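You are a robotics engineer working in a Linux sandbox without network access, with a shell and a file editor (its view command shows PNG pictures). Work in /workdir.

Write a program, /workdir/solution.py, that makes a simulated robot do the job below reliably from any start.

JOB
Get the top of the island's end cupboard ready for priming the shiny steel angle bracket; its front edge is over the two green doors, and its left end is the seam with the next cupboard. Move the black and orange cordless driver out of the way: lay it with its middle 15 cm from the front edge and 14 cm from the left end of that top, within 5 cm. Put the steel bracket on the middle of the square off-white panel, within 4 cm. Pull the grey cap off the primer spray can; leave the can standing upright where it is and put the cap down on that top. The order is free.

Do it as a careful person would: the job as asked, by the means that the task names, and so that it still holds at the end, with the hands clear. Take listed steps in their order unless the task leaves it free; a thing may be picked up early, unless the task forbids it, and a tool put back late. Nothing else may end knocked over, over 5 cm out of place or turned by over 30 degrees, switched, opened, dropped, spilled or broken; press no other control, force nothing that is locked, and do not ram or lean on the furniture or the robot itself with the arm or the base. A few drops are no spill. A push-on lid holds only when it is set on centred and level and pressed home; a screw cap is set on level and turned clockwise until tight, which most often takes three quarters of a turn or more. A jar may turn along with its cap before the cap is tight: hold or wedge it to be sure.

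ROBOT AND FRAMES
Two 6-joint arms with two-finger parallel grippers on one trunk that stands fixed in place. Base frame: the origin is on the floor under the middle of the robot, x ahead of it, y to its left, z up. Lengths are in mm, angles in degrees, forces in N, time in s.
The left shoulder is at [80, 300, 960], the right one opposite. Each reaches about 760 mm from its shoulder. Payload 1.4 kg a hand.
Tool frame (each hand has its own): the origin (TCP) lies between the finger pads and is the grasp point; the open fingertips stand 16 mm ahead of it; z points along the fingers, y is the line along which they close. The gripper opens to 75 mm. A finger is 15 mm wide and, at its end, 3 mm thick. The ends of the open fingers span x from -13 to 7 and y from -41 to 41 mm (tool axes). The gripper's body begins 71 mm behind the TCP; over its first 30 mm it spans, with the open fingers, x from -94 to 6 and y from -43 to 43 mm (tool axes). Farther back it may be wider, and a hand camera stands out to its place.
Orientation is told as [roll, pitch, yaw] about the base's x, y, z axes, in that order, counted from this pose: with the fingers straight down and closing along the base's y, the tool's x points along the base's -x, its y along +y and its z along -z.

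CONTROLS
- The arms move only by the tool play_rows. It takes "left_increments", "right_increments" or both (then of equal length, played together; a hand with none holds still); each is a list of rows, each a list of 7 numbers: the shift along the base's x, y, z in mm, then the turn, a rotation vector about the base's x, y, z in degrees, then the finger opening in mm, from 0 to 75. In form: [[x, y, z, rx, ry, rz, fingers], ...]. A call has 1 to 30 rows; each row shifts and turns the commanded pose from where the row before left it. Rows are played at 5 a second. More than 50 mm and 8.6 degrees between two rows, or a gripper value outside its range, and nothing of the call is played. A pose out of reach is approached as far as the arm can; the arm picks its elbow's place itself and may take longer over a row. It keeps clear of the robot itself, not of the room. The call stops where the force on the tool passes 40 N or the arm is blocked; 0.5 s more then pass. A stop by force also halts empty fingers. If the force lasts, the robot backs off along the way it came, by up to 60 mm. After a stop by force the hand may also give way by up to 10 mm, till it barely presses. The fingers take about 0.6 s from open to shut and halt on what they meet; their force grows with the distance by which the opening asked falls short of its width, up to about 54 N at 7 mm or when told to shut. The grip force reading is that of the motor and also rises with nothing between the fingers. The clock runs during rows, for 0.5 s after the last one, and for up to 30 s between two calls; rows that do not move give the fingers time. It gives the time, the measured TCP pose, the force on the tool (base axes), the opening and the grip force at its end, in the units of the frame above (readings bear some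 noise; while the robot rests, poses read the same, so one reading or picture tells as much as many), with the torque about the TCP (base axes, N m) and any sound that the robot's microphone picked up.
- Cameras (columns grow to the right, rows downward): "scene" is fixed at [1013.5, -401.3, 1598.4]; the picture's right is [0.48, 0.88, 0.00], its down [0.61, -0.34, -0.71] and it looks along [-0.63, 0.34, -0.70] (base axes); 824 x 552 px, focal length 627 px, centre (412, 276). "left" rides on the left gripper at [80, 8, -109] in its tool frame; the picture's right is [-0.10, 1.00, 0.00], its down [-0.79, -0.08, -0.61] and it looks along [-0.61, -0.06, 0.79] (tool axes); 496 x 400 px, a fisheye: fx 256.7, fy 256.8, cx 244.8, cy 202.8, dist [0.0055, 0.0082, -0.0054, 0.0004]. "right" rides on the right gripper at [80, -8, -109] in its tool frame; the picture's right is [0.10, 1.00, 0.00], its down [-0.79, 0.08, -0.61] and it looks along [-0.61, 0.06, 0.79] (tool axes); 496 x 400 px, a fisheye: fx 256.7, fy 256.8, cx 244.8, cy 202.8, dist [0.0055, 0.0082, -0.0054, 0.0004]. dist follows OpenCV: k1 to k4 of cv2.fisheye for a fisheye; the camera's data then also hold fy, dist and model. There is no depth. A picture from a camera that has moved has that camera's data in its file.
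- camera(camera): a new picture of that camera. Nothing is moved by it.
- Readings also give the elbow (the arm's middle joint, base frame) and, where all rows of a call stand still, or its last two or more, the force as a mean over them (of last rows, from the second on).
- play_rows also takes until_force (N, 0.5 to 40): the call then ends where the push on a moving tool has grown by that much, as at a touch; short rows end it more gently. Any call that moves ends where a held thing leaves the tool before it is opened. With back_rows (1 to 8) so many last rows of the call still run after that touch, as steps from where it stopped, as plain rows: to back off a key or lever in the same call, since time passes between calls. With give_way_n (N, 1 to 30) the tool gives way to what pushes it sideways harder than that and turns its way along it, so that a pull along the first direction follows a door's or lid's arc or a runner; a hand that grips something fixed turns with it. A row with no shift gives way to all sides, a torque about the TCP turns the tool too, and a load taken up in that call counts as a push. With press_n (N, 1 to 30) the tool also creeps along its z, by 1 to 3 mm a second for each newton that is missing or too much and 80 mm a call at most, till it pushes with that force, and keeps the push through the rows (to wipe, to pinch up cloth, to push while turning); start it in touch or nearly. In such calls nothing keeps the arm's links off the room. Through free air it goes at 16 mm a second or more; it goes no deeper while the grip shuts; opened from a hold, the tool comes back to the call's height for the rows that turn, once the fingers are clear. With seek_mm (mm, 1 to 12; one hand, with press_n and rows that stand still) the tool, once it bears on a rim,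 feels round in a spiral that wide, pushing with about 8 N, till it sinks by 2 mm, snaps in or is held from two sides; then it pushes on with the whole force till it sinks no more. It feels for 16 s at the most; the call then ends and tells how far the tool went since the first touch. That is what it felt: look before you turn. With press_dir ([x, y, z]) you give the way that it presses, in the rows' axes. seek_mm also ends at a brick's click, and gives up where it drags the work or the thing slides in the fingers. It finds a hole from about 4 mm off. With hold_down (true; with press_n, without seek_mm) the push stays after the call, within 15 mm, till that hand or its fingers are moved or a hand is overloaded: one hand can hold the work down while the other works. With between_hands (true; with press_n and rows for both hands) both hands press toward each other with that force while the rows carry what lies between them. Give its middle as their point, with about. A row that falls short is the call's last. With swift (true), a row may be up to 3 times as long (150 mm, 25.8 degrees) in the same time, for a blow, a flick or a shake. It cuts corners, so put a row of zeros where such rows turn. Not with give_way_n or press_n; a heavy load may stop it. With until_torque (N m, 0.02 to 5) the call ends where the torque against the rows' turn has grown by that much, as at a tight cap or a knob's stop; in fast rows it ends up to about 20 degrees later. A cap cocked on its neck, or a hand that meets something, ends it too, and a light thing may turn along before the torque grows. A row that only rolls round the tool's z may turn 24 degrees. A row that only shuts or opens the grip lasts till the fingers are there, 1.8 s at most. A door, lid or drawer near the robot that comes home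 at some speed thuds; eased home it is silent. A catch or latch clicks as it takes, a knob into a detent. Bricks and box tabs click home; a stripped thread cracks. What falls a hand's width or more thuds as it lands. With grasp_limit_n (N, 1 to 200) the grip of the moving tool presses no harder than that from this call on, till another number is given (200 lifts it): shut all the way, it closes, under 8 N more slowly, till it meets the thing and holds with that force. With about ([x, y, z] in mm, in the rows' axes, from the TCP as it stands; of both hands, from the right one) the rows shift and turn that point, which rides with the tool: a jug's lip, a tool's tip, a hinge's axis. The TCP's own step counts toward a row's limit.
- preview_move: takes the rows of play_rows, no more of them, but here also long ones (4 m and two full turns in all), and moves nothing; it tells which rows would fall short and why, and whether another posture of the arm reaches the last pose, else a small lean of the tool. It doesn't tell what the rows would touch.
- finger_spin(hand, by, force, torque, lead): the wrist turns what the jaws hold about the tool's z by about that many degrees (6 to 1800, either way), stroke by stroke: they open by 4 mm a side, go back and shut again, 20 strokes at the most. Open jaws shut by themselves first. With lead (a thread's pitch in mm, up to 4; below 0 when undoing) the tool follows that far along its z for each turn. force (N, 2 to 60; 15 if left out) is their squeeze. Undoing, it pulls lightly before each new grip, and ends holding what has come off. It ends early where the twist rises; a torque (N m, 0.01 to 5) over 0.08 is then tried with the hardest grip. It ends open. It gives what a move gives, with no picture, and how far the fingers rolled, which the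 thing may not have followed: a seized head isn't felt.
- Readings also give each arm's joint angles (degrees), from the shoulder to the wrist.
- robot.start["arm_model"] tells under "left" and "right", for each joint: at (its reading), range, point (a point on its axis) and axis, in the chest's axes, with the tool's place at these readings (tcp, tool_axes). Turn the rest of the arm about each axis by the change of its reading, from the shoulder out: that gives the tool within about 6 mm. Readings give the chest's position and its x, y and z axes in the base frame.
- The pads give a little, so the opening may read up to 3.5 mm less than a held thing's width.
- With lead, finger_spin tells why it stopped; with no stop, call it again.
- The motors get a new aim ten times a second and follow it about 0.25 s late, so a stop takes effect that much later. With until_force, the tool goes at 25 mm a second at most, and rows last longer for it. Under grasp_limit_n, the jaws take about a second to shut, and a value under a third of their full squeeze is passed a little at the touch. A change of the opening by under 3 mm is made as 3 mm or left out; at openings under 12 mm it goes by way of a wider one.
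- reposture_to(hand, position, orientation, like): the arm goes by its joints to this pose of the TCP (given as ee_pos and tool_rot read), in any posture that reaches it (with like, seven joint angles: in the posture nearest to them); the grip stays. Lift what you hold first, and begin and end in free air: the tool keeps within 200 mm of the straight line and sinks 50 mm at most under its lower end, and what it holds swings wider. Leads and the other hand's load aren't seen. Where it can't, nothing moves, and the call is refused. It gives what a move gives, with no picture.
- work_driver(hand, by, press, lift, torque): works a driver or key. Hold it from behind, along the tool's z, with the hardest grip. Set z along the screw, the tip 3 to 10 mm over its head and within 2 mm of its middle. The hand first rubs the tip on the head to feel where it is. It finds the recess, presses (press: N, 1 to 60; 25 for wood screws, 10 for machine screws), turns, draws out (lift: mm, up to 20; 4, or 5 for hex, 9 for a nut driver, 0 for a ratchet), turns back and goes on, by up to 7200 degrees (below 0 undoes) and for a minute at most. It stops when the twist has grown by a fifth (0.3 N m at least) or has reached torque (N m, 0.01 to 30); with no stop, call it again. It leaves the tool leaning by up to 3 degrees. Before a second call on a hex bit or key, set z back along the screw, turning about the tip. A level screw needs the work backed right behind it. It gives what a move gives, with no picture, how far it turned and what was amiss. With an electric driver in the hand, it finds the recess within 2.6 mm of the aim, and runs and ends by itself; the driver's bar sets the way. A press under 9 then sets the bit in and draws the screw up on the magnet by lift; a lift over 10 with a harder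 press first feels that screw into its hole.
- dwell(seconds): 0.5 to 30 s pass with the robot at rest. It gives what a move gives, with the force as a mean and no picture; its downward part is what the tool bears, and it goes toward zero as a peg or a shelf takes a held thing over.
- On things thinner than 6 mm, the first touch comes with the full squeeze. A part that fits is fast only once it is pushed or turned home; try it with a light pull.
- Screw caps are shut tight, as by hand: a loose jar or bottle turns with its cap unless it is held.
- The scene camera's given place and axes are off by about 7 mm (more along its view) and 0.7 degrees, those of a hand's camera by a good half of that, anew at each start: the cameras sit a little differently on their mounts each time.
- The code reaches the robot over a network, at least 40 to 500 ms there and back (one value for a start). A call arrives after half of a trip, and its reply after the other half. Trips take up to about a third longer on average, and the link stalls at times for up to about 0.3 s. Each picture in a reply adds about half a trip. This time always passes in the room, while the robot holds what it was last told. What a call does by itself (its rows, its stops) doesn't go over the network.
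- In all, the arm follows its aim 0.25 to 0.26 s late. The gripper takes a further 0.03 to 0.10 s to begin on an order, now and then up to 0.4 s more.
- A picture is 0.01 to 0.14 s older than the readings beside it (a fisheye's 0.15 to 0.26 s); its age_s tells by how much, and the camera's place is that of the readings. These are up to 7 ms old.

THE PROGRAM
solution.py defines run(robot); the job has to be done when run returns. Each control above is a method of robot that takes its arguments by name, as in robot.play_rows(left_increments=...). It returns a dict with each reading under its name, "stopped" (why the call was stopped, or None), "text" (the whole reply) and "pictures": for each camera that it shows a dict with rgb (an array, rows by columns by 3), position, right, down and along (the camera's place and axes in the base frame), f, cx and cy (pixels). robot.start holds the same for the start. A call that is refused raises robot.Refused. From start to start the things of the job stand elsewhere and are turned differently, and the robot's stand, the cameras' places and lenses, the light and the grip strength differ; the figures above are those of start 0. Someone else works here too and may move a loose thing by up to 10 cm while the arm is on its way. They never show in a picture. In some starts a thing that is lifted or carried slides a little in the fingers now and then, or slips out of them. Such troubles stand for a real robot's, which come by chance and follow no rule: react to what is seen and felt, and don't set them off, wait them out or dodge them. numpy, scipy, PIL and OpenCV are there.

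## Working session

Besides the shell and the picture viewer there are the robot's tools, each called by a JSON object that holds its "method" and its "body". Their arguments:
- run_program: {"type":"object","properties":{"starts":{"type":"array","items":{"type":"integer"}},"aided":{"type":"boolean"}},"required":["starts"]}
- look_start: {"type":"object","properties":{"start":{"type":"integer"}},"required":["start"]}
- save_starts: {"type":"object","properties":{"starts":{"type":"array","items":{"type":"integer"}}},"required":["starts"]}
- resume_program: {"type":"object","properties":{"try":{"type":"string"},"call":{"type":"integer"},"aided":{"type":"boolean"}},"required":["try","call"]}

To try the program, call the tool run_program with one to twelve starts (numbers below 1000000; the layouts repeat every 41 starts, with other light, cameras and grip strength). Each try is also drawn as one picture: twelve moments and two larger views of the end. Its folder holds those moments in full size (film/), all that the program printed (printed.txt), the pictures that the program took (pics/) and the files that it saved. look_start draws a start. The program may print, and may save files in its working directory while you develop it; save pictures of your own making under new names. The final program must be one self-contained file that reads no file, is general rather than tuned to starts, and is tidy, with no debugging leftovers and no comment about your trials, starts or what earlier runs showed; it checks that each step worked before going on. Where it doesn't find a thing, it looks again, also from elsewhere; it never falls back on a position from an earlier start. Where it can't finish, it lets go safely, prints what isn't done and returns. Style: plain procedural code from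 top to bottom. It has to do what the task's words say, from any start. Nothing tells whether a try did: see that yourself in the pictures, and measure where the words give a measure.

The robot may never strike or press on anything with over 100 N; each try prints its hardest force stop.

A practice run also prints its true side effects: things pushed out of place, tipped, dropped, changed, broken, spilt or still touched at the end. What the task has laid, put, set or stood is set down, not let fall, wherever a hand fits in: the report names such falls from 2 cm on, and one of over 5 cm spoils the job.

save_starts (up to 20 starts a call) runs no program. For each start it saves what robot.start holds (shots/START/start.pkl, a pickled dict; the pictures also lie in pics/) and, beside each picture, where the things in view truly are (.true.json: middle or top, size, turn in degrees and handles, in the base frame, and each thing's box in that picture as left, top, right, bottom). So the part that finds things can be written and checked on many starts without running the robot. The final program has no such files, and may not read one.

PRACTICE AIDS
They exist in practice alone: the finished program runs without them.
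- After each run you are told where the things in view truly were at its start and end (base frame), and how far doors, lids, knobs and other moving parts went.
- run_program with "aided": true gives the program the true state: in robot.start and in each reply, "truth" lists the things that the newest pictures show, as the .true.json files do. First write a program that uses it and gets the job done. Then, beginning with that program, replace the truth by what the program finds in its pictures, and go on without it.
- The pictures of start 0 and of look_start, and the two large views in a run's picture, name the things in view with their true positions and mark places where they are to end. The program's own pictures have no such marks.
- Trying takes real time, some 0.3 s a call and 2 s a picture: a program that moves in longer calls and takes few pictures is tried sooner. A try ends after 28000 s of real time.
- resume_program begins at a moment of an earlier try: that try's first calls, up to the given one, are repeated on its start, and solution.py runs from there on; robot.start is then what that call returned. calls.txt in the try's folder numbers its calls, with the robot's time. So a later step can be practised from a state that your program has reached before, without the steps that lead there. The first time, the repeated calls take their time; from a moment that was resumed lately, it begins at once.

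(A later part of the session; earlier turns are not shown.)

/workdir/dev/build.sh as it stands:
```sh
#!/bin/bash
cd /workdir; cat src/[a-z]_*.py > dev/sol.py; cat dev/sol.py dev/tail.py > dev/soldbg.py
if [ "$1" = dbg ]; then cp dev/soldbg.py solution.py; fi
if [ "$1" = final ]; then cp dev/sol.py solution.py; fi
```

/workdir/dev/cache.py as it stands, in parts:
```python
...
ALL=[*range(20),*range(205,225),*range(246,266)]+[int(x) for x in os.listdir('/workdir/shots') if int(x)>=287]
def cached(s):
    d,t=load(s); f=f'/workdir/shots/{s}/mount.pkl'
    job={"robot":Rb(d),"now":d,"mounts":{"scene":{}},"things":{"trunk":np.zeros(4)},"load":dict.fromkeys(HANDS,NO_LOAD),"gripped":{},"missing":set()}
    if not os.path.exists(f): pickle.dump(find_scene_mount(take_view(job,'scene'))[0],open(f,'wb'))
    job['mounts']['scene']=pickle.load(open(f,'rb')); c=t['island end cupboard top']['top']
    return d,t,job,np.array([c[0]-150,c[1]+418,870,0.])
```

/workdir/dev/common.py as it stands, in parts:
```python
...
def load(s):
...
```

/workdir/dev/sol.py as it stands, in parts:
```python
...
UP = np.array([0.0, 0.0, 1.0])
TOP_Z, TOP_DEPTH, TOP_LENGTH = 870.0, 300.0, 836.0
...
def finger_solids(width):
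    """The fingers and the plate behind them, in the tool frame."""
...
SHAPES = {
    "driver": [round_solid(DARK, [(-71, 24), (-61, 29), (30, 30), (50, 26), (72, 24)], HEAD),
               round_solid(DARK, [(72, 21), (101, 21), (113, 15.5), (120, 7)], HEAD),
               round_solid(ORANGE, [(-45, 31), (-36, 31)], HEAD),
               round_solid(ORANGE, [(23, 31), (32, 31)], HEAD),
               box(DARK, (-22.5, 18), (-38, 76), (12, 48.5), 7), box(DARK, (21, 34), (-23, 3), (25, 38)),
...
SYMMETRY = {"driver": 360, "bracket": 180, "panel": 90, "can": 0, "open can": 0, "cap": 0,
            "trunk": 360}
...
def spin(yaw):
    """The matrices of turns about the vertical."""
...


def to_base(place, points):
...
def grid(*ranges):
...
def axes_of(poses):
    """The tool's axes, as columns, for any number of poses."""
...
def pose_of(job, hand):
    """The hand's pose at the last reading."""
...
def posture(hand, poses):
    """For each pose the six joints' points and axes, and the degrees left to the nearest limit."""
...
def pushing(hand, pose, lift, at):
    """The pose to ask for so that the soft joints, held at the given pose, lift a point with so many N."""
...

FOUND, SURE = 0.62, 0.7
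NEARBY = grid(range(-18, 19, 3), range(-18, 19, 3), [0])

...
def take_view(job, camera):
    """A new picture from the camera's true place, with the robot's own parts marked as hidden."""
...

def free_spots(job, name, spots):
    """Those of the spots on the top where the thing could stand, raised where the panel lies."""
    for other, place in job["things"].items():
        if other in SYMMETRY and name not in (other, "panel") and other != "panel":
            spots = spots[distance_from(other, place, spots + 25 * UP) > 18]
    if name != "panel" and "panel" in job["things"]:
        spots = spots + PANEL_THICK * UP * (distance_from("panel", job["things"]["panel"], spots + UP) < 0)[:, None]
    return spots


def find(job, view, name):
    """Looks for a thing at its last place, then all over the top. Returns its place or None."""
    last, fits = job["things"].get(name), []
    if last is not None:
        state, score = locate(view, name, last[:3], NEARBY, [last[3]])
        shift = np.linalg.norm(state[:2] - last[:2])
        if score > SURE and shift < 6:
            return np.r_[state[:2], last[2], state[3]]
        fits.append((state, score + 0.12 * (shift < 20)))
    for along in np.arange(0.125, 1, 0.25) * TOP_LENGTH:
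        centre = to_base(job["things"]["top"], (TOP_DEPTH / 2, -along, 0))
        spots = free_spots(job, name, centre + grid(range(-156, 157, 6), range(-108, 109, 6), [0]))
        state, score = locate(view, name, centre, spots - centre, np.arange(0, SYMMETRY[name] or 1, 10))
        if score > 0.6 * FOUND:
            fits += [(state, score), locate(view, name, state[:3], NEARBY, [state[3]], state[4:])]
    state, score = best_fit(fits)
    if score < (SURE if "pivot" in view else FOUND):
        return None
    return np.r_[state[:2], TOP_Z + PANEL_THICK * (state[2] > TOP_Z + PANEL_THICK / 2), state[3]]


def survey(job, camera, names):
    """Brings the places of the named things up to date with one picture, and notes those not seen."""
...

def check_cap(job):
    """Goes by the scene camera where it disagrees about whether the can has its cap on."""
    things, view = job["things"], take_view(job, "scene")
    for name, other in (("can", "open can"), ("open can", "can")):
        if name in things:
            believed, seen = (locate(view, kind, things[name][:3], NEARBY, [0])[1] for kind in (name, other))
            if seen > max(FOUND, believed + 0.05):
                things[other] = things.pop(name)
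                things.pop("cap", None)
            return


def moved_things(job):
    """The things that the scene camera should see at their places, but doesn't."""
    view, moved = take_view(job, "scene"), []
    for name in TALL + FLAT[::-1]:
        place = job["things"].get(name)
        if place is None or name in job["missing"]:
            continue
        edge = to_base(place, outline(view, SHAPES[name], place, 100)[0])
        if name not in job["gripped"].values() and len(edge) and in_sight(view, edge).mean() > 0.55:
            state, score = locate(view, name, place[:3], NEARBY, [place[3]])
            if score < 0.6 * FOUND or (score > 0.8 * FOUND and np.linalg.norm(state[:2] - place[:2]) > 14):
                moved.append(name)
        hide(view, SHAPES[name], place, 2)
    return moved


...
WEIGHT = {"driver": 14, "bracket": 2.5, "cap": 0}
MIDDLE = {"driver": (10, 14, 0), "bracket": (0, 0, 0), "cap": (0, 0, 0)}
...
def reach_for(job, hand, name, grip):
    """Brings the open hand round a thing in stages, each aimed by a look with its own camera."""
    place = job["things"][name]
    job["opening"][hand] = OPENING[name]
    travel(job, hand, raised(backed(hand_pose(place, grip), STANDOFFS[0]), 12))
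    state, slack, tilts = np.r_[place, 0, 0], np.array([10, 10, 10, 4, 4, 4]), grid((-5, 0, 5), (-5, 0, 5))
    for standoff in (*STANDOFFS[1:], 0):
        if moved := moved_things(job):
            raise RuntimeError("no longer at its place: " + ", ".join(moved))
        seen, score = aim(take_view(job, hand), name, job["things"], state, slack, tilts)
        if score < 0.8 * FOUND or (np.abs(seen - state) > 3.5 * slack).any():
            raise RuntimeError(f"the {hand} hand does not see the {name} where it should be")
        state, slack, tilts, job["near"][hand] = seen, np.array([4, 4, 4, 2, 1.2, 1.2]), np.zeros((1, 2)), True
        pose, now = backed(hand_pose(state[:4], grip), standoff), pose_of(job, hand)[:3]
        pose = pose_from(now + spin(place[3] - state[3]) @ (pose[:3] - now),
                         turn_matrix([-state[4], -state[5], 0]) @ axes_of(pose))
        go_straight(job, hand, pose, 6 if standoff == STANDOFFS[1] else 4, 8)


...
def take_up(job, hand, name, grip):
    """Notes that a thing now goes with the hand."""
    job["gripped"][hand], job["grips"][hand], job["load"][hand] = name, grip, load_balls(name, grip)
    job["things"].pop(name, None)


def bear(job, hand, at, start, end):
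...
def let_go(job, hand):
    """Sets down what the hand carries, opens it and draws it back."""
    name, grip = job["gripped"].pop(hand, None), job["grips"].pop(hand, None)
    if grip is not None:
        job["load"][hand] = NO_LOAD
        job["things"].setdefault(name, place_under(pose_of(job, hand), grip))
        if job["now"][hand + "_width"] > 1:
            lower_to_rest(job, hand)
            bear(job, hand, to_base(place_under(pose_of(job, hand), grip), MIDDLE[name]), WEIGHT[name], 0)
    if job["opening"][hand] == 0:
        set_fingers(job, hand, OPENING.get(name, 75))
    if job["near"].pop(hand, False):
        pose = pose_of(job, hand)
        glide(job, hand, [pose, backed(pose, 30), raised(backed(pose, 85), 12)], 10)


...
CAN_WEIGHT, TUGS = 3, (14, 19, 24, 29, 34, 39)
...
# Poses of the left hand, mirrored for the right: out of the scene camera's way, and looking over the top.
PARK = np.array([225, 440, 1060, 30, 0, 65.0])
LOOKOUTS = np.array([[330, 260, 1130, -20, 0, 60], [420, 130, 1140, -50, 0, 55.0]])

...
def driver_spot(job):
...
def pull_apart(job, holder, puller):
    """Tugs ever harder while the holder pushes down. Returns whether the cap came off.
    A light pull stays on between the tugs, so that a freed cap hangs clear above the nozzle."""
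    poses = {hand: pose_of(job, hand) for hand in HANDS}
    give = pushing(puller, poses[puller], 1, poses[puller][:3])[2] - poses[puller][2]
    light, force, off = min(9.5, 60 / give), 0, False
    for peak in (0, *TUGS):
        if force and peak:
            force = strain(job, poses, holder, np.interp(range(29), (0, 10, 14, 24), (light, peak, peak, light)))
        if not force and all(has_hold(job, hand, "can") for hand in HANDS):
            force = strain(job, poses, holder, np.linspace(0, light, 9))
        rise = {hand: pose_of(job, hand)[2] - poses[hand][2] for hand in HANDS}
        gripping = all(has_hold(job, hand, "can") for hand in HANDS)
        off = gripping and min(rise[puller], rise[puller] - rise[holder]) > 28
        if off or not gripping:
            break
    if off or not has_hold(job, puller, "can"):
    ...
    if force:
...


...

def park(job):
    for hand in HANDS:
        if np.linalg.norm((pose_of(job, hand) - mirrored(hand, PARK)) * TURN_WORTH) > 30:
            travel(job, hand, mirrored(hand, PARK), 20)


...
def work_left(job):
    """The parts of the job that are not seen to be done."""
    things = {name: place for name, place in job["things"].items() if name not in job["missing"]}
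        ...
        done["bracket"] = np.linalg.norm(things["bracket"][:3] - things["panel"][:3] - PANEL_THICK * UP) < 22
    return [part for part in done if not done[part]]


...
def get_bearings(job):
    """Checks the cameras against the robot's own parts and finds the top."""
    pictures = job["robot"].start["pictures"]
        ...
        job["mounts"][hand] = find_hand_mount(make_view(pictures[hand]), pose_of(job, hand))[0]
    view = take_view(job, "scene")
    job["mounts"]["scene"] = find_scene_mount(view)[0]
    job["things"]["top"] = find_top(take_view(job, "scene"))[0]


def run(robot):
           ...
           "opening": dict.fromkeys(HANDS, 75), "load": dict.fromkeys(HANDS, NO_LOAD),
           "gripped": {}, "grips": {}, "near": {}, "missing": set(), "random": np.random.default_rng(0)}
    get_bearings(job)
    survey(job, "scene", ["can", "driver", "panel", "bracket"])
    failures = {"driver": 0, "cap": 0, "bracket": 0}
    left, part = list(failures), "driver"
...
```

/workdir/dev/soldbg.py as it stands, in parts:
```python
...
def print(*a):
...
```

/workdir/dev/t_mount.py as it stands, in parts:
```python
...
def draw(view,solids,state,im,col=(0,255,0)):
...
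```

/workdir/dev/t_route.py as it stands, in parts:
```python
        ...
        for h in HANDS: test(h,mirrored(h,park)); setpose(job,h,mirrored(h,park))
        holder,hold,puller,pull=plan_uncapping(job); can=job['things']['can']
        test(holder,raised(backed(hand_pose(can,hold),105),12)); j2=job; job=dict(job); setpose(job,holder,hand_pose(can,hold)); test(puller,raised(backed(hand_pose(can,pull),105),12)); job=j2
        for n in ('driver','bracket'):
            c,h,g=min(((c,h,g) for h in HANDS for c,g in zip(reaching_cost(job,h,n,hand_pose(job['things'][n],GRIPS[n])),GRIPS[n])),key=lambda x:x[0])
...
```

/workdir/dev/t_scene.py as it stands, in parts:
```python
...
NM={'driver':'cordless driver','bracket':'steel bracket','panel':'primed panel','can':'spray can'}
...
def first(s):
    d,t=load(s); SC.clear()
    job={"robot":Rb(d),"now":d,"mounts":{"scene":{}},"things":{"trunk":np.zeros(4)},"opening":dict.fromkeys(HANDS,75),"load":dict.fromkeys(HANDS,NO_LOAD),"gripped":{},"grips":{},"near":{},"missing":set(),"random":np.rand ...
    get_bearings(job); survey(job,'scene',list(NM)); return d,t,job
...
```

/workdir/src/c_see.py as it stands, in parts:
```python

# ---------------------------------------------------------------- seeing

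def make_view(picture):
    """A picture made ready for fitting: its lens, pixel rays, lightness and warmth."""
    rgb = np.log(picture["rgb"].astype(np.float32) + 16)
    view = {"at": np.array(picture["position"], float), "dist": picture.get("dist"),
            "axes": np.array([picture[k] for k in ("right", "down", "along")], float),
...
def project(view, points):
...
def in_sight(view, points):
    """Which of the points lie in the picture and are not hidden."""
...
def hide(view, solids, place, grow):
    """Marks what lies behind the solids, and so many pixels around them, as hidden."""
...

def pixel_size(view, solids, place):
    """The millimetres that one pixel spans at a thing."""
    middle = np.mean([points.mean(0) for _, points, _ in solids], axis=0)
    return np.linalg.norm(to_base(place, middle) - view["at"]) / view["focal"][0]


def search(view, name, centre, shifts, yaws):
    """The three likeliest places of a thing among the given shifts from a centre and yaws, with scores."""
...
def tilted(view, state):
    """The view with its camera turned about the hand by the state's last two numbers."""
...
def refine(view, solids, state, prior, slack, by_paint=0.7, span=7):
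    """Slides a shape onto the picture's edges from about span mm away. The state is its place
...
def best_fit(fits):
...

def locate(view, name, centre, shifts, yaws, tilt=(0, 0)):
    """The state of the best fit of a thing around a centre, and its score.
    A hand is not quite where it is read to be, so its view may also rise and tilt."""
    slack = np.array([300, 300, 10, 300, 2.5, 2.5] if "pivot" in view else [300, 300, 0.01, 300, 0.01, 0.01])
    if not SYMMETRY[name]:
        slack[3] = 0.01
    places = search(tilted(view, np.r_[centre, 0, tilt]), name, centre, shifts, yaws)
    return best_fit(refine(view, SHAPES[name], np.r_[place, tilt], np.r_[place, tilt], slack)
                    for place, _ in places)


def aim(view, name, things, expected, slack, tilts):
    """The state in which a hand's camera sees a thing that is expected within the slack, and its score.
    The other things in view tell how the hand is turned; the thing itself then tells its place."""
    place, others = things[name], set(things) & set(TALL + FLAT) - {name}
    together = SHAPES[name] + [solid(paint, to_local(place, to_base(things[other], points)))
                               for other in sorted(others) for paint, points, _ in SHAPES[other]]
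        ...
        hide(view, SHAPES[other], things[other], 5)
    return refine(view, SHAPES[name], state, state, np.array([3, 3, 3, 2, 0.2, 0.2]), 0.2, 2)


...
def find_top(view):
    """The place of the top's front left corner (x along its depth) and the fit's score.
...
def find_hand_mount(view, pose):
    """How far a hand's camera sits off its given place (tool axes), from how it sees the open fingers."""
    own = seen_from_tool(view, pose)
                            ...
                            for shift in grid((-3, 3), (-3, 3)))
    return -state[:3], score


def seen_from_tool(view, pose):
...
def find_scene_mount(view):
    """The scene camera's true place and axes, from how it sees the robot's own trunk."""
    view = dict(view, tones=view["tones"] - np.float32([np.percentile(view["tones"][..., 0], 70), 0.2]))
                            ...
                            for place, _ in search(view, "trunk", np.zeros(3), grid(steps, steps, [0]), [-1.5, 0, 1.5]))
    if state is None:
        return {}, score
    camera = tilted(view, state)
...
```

```bash
cd /workdir && python3 - <<'EOF'
p='dev/t_route.py'; s=open(p).read()
s=s.replace("        holder,hold","        drv=job['things']['driver']; job['things']=dict(job['things'],driver=np.r_[driver_spot(job)[0,:3]-spin(drv[3])@MIDDLE['driver'],drv[3]])\n        holder,hold").replace("for n in ('driver','bracket'):","job['things']['driver']=drv\n        for n in ('driver','bracket'):")
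open(p,'w').write(s)
EOF
OMP_NUM_THREADS=1 timeout 550 python3 dev/t_route.py | awk '{print $1,$4,$5,"|",$11,$12}'; cat /tmp/a.txt /tmp/b.txt
```

```text
0 78/31 76/62 | 76/30 75/62
1 78/32 76/62 | 76/31 74/62
2 78/33 75/63 | 76/34 71/63
3 45/45 76/62 | 45/45 75/62
4 78/31 42/63 | 75/30 42/63
5 43/45 76/62 | 43/45 75/62
6 66/45 -5/62 | 66/45 -5/62
7 54/45 75/62 | 54/45 70/62
8 29/45 76/62 | 29/45 74/62
9 77/29 37/63 | 76/30 37/63
10 75/30 64/64 | 74/31 64/64
11 78/31 66/62 | 76/37 66/62
12 77/43 8/63 | 75/42 8/63
13 76/16 75/63 | 75/18 74/63
14 78/45 76/62 | 76/43 74/62
15 77/28 24/64 | 75/28 24/64
16 79/30 34/63 | 75/32 34/63
17 78/33 20/62 | 76/30 20/62
18 78/45 76/62 | 76/45 74/62
19 77/23 48/62 | 75/23 48/62
0.01 driver mean [0.88 2.33 0.3 ] low  [(303, 0.73), (220, 0.8), (211, 0.8), (343, 0.82), (207, 0.82), (223, 0.83)] 
    false [(303, 0.44, 81), (334, 0.43, 28), (299, 0.41, 116), (220, 0.41, 43), (339, 0.41, 46), (337, 0.4, 45)] 
    err [(346, 6), (334, 6), (258, 5), (298, 5), (205, 4), (289, 4)]
0.01 bracket mean [0.76 9.44 0.48] low  [(258, 0.0), (346, 0.58), (262, 0.64), (217, 0.64), (304, 0.65), (294, 0.65)] 
    false [(258, 0.66, 46), (256, 0.65, 33), (301, 0.64, 554), (292, 0.58, 26), (264, 0.57, 607), (246, 0.57, 29)] 
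    err [(258, 576), (221, 6), (343, 5), (340, 5), (346, 5), (298, 4)]
0.01 panel mean [0.87 2.54 0.39] low  [(221, 0.59), (334, 0.63), (346, 0.73), (344, 0.74), (263, 0.76), (302, 0.77)] 
    false [(303, 0.63, 527), (337, 0.63, 33), (255, 0.62, 29), (252, 0.6, 25), (212, 0.57, 41), (343, 0.56, 35)] 
    err [(221, 10), (334, 10), (264, 7), (346, 6), (248, 5), (301, 5)]
0.01 can mean [0.88 2.92 0.38] low  [(330, 0.79), (346, 0.79), (255, 0.81), (344, 0.82), (302, 0.82), (209, 0.83)] 
    false [(215, 0.51, 292), (338, 0.48, 296), (301, 0.48, 211), (300, 0.48, 528), (260, 0.46, 425), (209, 0.45, 423)] 
    err [(334, 10), (346, 7), (221, 6), (288, 6), (246, 6), (289, 5)]
8.0 driver mean [0.88 2.29 0.31] low  [(303, 0.73), (343, 0.8), (263, 0.8), (211, 0.81), (220, 0.81), (210, 0.82)] 
    false [(265, 0.44, 41), (334, 0.42, 28), (337, 0.41, 44), (303, 0.41, 81), (259, 0.41, 43), (289, 0.41, 42)] 
    err [(346, 6), (258, 5), (334, 5), (205, 4), (289, 4), (221, 4)]
8.0 bracket mean [0.77 9.39 0.48] low  [(258, 0.0), (346, 0.6), (262, 0.61), (217, 0.62), (294, 0.65), (209, 0.66)] 
    false [(258, 0.65, 46), (256, 0.63, 33), (301, 0.62, 555), (305, 0.61, 602), (299, 0.6, 601), (264, 0.59, 608)] 
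    err [(258, 576), (221, 6), (343, 5), (340, 4), (298, 4), (346, 4)]
8.0 panel mean [0.88 2.54 0.4 ] low  [(221, 0.7), (346, 0.72), (344, 0.74), (334, 0.74), (263, 0.76), (302, 0.78)] 
    false [(303, 0.64, 527), (337, 0.61, 33), (255, 0.59, 29), (252, 0.59, 30), (332, 0.55, 50), (211, 0.53, 26)] 
    err [(221, 10), (334, 9), (346, 7), (264, 6), (263, 4), (253, 4)]
8.0 can mean [0.89 3.02 0.39] low  [(346, 0.78), (342, 0.81), (330, 0.82), (255, 0.82), (329, 0.82), (302, 0.82)] 
    false [(215, 0.53, 292), (338, 0.49, 289), (301, 0.48, 211), (303, 0.48, 207), (209, 0.47, 423), (339, 0.47, 316)] 
    err [(334, 10), (346, 7), (288, 7), (221, 6), (246, 6), (295, 6)]
```

```bash
cd /workdir && python3 - <<'EOF'
p='src/c_see.py'; s=open(p).read()
a=s.index('def locate('); b=s.index('def aim(')
s=s[:a]+'''def locate(view, name, centre, shifts, yaws, tilt=(0, 0)):
    """The state of the best fit of a thing around a centre, and its score.
    A hand is not quite where it is read to be, so its view may rise and tilt. The scene camera
    may be off along its view, so there the fit is slid along the line of sight onto its footing."""
    give = 2.5 if "pivot" in view else 0.01
    slack, fits = np.array([300, 300, 9, 300 if SYMMETRY[name] else 0.01, give, give]), []
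    for place, _ in search(tilted(view, np.r_[centre, 0, tilt]), name, centre, shifts, yaws):
        state, score = refine(view, SHAPES[name], np.r_[place, tilt], np.r_[place, tilt], slack)
        if "pivot" not in view:
            sight = middle_of(SHAPES[name], state) - view["at"]
            state[:3] += sight * (place[2] - state[2]) / sight[2]
        fits.append((state, score))
    return best_fit(fits)


'''+s[b:]
s=s.replace('''def pixel_size(view, solids, place):
    """The millimetres that one pixel spans at a thing."""
    middle = np.mean([points.mean(0) for _, points, _ in solids], axis=0)
    return np.linalg.norm(to_base(place, middle) - view["at"]) / view["focal"][0]
''','''def middle_of(solids, place):
    return to_base(place, np.mean([points.mean(0) for _, points, _ in solids], axis=0))


def pixel_size(view, solids, place):
    """The millimetres that one pixel spans at a thing."""
    return np.linalg.norm(middle_of(solids, place) - view["at"]) / view["focal"][0]
''')
s=s.replace("return refine(view, SHAPES[name], state, state, np.array([3, 3, 3, 2, 0.2, 0.2]), 0.2, 2)","return refine(view, SHAPES[name], state, state, np.array([3, 3, 3, 2 if SYMMETRY[name] else 0.01, 0.2, 0.2]), 0.2, 2)")
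open(p,'w').write(s)
EOF
dev/build.sh; cat > dev/t_brk.py <<'EOF'
from cache import *
import pickle
from t_mount import draw
def setup(s):
    d,t,job,top=cached(s); job['things']['top']=top; v=take_view(job,'scene'); f=f'/workdir/shots/{s}/things.pkl'
    if not os.path.exists(f):
        th={}
        for n in ('can','driver','panel'):
            p=t[NM[n]]; yaw={'can':0}.get(n,p['yaw'])
            th[n]=locate(v,n,np.r_[p['centre'][:2],870],NEARBY,[yaw])[0][:4]
        pickle.dump(th,open(f,'wb'))
    job['things'].update(pickle.load(open(f,'rb')))
    for n in ('can','driver'): hide(v,SHAPES[n],job['things'][n],2)
    return d,t,job,top,v
if __name__=='__main__':
  R=[];n='bracket'
  for s in sorted(ALL)[int(sys.argv[1])::2]:
    d,t,job,top,v=setup(s); fits=[]
    if NM[n] not in t: continue
    for along in np.arange(0.125,1,0.25)*TOP_LENGTH:
        c=to_base(top,(150,-along,0)); spots=free_spots(job,n,c+grid(range(-156,157,6),range(-108,109,6),[0]))
        st,sc=locate(v,n,c,spots-c,np.arange(0,180,10)); fits.append((st,sc))
        if sc>0.37: fits.append(locate(v,n,st[:3],NEARBY,[st[3]]))
    R.append((s,np.r_[t[NM[n]]['centre'][:2],870,t[NM[n]]['yaw']],fits))
  pickle.dump(R,open(f'/tmp/brk{sys.argv[1]}.pkl','wb'))
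EOF
cat > dev/t_brk2.py <<'EOF'
from t_brk import *
R=sum((pickle.load(open(f'/tmp/brk{i}.pkl','rb')) for i in (0,1)),[]); M=[]
for s,tr,fits in R:
    e=[np.linalg.norm(f[0][:2]-tr[:2])<20 for f in fits]; a=best_fit([f for f,k in zip(fits,e) if k]); b=best_fit([f for f,k in zip(fits,e) if not k]); M.append((a[1]-b[1],s,a,b))
M.sort(key=lambda m:m[0]); print([(s,round(float(a[1]),2),round(float(b[1]),2)) for _,s,a,b in M[:16]]); print(np.mean([m[2][1] for m in M]),np.mean([m[3][1] for m in M]))
ims=[]
for _,s,a,b in M[:10]:
    d,t,job,top,v=setup(s); col=[]
    for st,_ in (a,b):
        im=d['pictures']['scene']['rgb'][:,:,::-1].copy()
        if st is None: col+=[np.zeros((180,180,3),np.uint8)]*2; continue
        o=im.copy(); draw(v,SHAPES['bracket'],st,im,(255,0,255)); c=project(v,st[:3]+20*UP).astype(int); x=np.clip(c[0]-45,0,824-90); y=np.clip(c[1]-45,0,552-90)
        col+=[cv2.resize(k[y:y+90,x:x+90],None,fx=2,fy=2) for k in (o,im)]
    ims.append(np.vstack(col))
cv2.imwrite('dev/c.png',np.hstack(ims))
EOF
time (OMP_NUM_THREADS=1 python3 dev/t_brk.py 0 & OMP_NUM_THREADS=1 python3 dev/t_brk.py 1; wait); python3 dev/t_brk2.py
```

```text
[(258, 0.0, 0.65), (294, 0.65, 0.52), (217, 0.62, 0.48), (304, 0.68, 0.52), (248, 0.66, 0.5), (15, 0.72, 0.55), (342, 0.67, 0.48), (346, 0.61, 0.4), (300, 0.75, 0.53), (329, 0.68, 0.47), (4, 0.67, 0.45), (224, 0.69, 0.47), (340, 0.68, 0.46), (5, 0.81, 0.59), (260, 0.75, 0.52), (301, 0.88, 0.65)]
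0.7756287431000579 0.45912845993723506
real	3m55.041s
user	7m40.026s
sys	0m1.589s
```

View /workdir/dev/c.png

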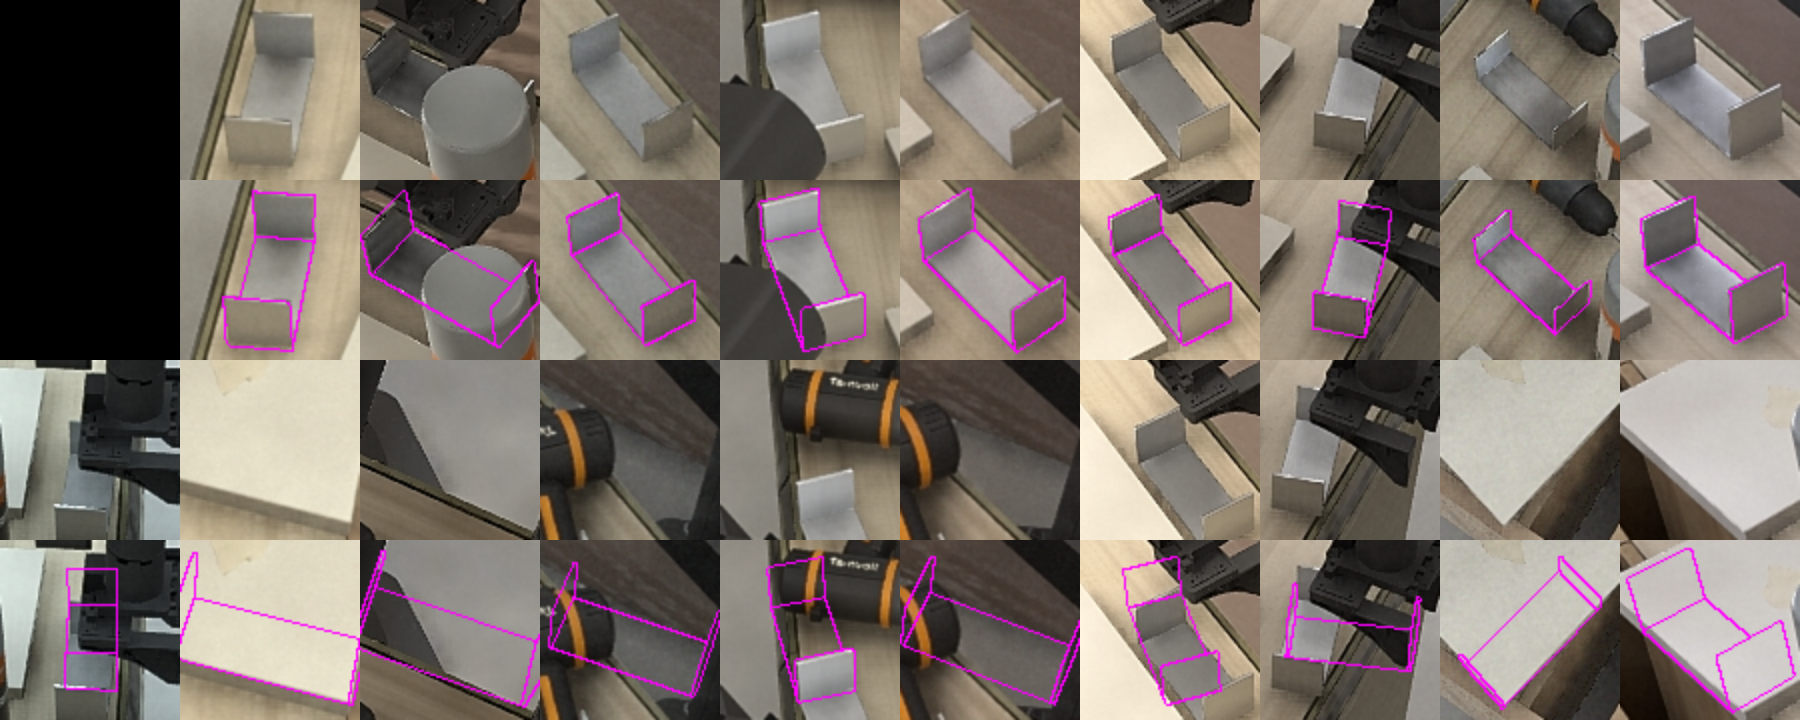

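```bash
cd /workdir && cat > dev/t_look.py <<'EOF'
from cache import *
np.set_printoptions(precision=2)
d,t,job,top=cached(0); pose0=pose_of(job,'left'); v0=make_view(d['pictures']['left']); own=seen_from_tool(v0,pose0); hide(own,finger_solids(75),np.zeros(4),5)
spots=grid(range(310,651,20),range(-510,430,20),[890])
def cover(pose):
    v=dict(own,at=pose[:3]+axes_of(pose)@own['at'],axes=own['axes']@axes_of(pose).T); ok=np.ones(len(spots),bool)
    for o in ((45,0,0),(-45,0,0),(0,45,0),(0,-45,0)): ok&=in_sight(v,spots+o)
    r=np.linalg.norm(spots-v['at'],axis=1); return ok&(r<560)
P=grid(range(250,481,40),range(-40,361,40),[1120,1150],range(-75,31,15),[0],[60,68,76,84]); P=P[posture('left',P)[2]>7]; print(len(P))
C=np.array([cover(p) for p in P]); M=np.array([cover(p) for p in P*(1,1,1,1,1,1)])
# mirrored cover
idx=cKDTree(spots).query(spots*(1,-1,1))[1]; far=cKDTree(spots).query(spots*(1,-1,1))[0]>25
spots0=spots; spots=spots0*(1,-1,1); Cm=np.array([cover(p) for p in P]); spots=spots0
both=C|Cm; o=np.argsort(-both.mean(1))[:6]
for i in o: print(P[i],C[i].mean(),both[i].mean())
i=o[0]; gain=(both|both[i]).mean(1)+0.3*(C.astype(int)+Cm+C[i]+Cm[i]>=2).mean(1)
for j in np.argsort(-gain)[:6]: print('second',P[j],(both[j]|both[i]).mean(),(C[j].astype(int)+Cm[j]+C[i]+Cm[i]>=2).mean())
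for p in ([330, 260, 1130, -20, 0, 60], [420, 130, 1140, -50, 0, 55.0]): print('old',cover(np.array(p,float)).mean())
EOF
OMP_NUM_THREADS=1 python3 dev/t_look.py
```

```text
138
[ 290.  280. 1120.    0.    0.   60.] 0.4373522458628842 0.8451536643026005
[ 290.  240. 1120.    0.    0.   60.] 0.4728132387706856 0.8451536643026005
[ 290.  280. 1120.  -15.    0.   60.] 0.44208037825059104 0.8404255319148937
[ 290.  240. 1120.  -15.    0.   60.] 0.475177304964539 0.8368794326241135
[ 330.  320. 1120.  -15.    0.   60.] 0.42671394799054374 0.83451536643026
[ 330.  280. 1120.  -15.    0.   60.] 0.4574468085106383 0.83451536643026
second [ 330.  160. 1120.  -15.    0.   60.] 0.9432624113475178 0.7411347517730497
second [ 330.  280. 1120.   15.    0.   60.] 0.9385342789598109 0.7553191489361702
second [ 330.  200. 1120.  -15.    0.   60.] 0.942080378250591 0.7399527186761229
second [ 370.  240. 1120.   15.    0.   60.] 0.9468085106382979 0.7222222222222222
second [ 330.  120. 1120.  -15.    0.   60.] 0.942080378250591 0.735224586288416
second [ 330.   80. 1120.  -15.    0.   60.] 0.9468085106382979 0.7186761229314421
old 0.4515366430260047
old 0.3392434988179669
```

```bash
cd /workdir && python3 - <<'EOF'
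def edit(p,*pairs):
    s=open(p).read()
    for a,b in pairs:
        assert s.count(a)==1,(p,a,s.count(a)); s=s.replace(a,b)
    open(p,'w').write(s)
edit('src/c_see.py',
('''    return refine(view, SHAPES[name], state, state, np.array([3, 3, 3, 2 if SYMMETRY[name] else 0.01, 0.2, 0.2]), 0.2, 2)''',
'''    slack = np.array([3, 3, 3, 2 if SYMMETRY[name] else 0.01, 0.2, 0.2])
    return refine(view, SHAPES[name], state, state, slack, 0.2, 2)'''),
('''    """How far a hand's camera sits off its given place (tool axes), from how it sees the open fingers."""''',
'''    """How far a hand's camera sits off its given place (tool axes), from how it sees the open fingers,
    and the fit's score."""'''),
('''    return -state[:3], score
''','''    return -state[:3] * (score > FAIR), score
'''),
('''    if state is None:
        return {}, score''','''    if score < FAIR:
        return {}, score'''),
('''    """The scene camera's true place and axes, from how it sees the robot's own trunk."""''',
'''    """The scene camera's true place and axes, from how it sees the robot's own trunk, and the fit's score."""'''),
('''# ---------------------------------------------------------------- seeing
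''','''# ---------------------------------------------------------------- seeing

# Marks on the scale of a fit's score, which runs from 0 to 1.
FAINT, FAIR, FOUND, SURE = 0.37, 0.5, 0.57, 0.7

'''))
edit('src/e_look.py',
('FOUND, SURE = 0.62, 0.7\n',''),
('''    """Looks for a thing at its last place, then all over the top. Returns its place or None."""
    last, fits = job["things"].get(name), []
    if last is not None:''','''    """Looks for a thing at its last place, then all over the top. Returns its place or None.
    What a hand has sought in vain at its last place has to be seen clearly."""
    last, doubted, fits = job["things"].get(name), name in job["doubted"], []
    if last is not None and not doubted:'''),
('if score > 0.6 * FOUND:','if score > FAINT:'),
('if score < (SURE if "pivot" in view else FOUND):','if score < (SURE if doubted or "pivot" in view else FOUND):'),
('if seen > max(FOUND, believed + 0.05):','if seen > max(FOUND, believed) + 0.05:'),
('if score < 0.6 * FOUND or (score > 0.8 * FOUND and','if score < FAINT or (score > FAIR and'),
('''def free_spots(''','''def look_for_top(job):
    """Finds the top, and keeps the clearest sight of it so far."""
    top, score = find_top(take_view(job, "scene"))
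    if score > job["top score"]:
        job["things"]["top"], job["top score"] = top, score


def free_spots('''))
edit('src/g_handle.py',
('''        if score < 0.8 * FOUND or (np.abs(seen - state) > 3.5 * slack).any():
''','''        if score < FAIR or (np.abs(seen - state) > 3.5 * slack).any():
            job["doubted"].add(name)
'''),
('''    job["things"].pop(name, None)
''','''    job["things"].pop(name, None)
    job["fallen"].discard(name)
'''),
('''MIDDLE[name]), WEIGHT[name], 0)
''','''MIDDLE[name]), WEIGHT[name], 0)
        else:
            job["fallen"].add(name)
'''))
edit('src/h_job.py',
('PARK = np.array([225, 440, 1060, 30, 0, 65.0])','PARK = np.array([120, 505, 1060, 67, 0, 65.0])'),
('[[330, 260, 1130, -20, 0, 60], [420, 130, 1140, -50, 0, 55.0]]','[[300, 280, 1120, 0, 0, 60], [340, 110, 1120, -20, 0, 60.0]]'),
('''    give = pushing(puller, poses[puller], 1, poses[puller][:3])[2] - poses[puller][2]
    light, force, off = min(9.5, 60 / give), 0, False
''','''    give = {hand: pushing(hand, pose, 1, pose[:3])[2] - pose[2] for hand, pose in poses.items()}  # mm for each N
    light, force, off = min(9.5, 60 / give[puller], CAN_WEIGHT + 62 / give[holder]), 0, False
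'''),
('''    check_cap(job)
    job["missing"] = set()
    survey(job, "scene", ["driver", "panel", "bracket"] + (["open can", "cap"] if "open can" in job["things"] else ["can"]))
''','''    if job["top score"] < 0.9:
        look_for_top(job)
    if job["top score"] < FOUND:
        raise RuntimeError("not found: the top")
    check_cap(job)
    job["missing"], can = set(), ["open can", "cap"] if "open can" in job["things"] else ["can"]
    survey(job, "scene", ["driver", "panel", "bracket", *can])
'''),
('''            park(job)


def work_left''','''            park(job)
    job["doubted"].clear()


def work_left'''),
('''    return [part for part in done if not done[part]]''','''    return [part for part in done if not done[part] or part in job["fallen"]]'''),
('''    """The parts of the job that are not seen to be done."""''','''    """The parts of the job that are not seen to be done. What has fallen has yet to be laid properly."""'''),
('''    """Checks the cameras against the robot's own parts and finds the top."""''','''    """Checks the cameras against the robot's own parts, and finds what may be in the way of the first moves."""'''),
('''    view = take_view(job, "scene")
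    job["mounts"]["scene"] = find_scene_mount(view)[0]
    job["things"]["top"] = find_top(take_view(job, "scene"))[0]
''','''    job["mounts"]["scene"] = find_scene_mount(take_view(job, "scene"))[0]
    look_for_top(job)
    survey(job, "scene", ["can", "driver"])
'''),
('''           "gripped": {}, "grips": {}, "near": {}, "missing": set(), "random": np.random.default_rng(0)}
    get_bearings(job)
    survey(job, "scene", ["can", "driver", "panel", "bracket"])
''','''           "gripped": {}, "grips": {}, "near": {}, "missing": set(), "doubted": set(), "fallen": set(),
           "top score": -1, "random": np.random.default_rng(0)}
    get_bearings(job)
'''))
edit('dev/t_scene.py',('"missing":set(),','"missing":set(),"doubted":set(),"fallen":set(),"top score":-1,'))
edit('dev/cache.py',('"missing":set()}','"missing":set(),"doubted":set(),"fallen":set(),"top score":-1}'))
EOF
dev/build.sh dbg; cd dev; python3 -c "
from sol import *
print(posture('left',LOOKOUTS)[2],posture('left',PARK)[2])"; cd ..; OMP_NUM_THREADS=1 python3 dev/t_scene.py 221 334 346 258
```

```text
[ 8.86368821 10.37333655] 14.897113792297134
221 [ 101. -481. 1793.] sc 0.89 0.84 0.89 8 5 7 10 7 
334 [ -32. -464. 1781.] sc 0.88 0.69 0.72 11 6 4 9 11 
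346 [ 107.  476. 1754.] sc 0.92 0.67 0.77 14 7 5 7 8 
258 [ 315.  763. 2000.] sc 0.87 0.56 0.82 9 5 47 3 3 
```

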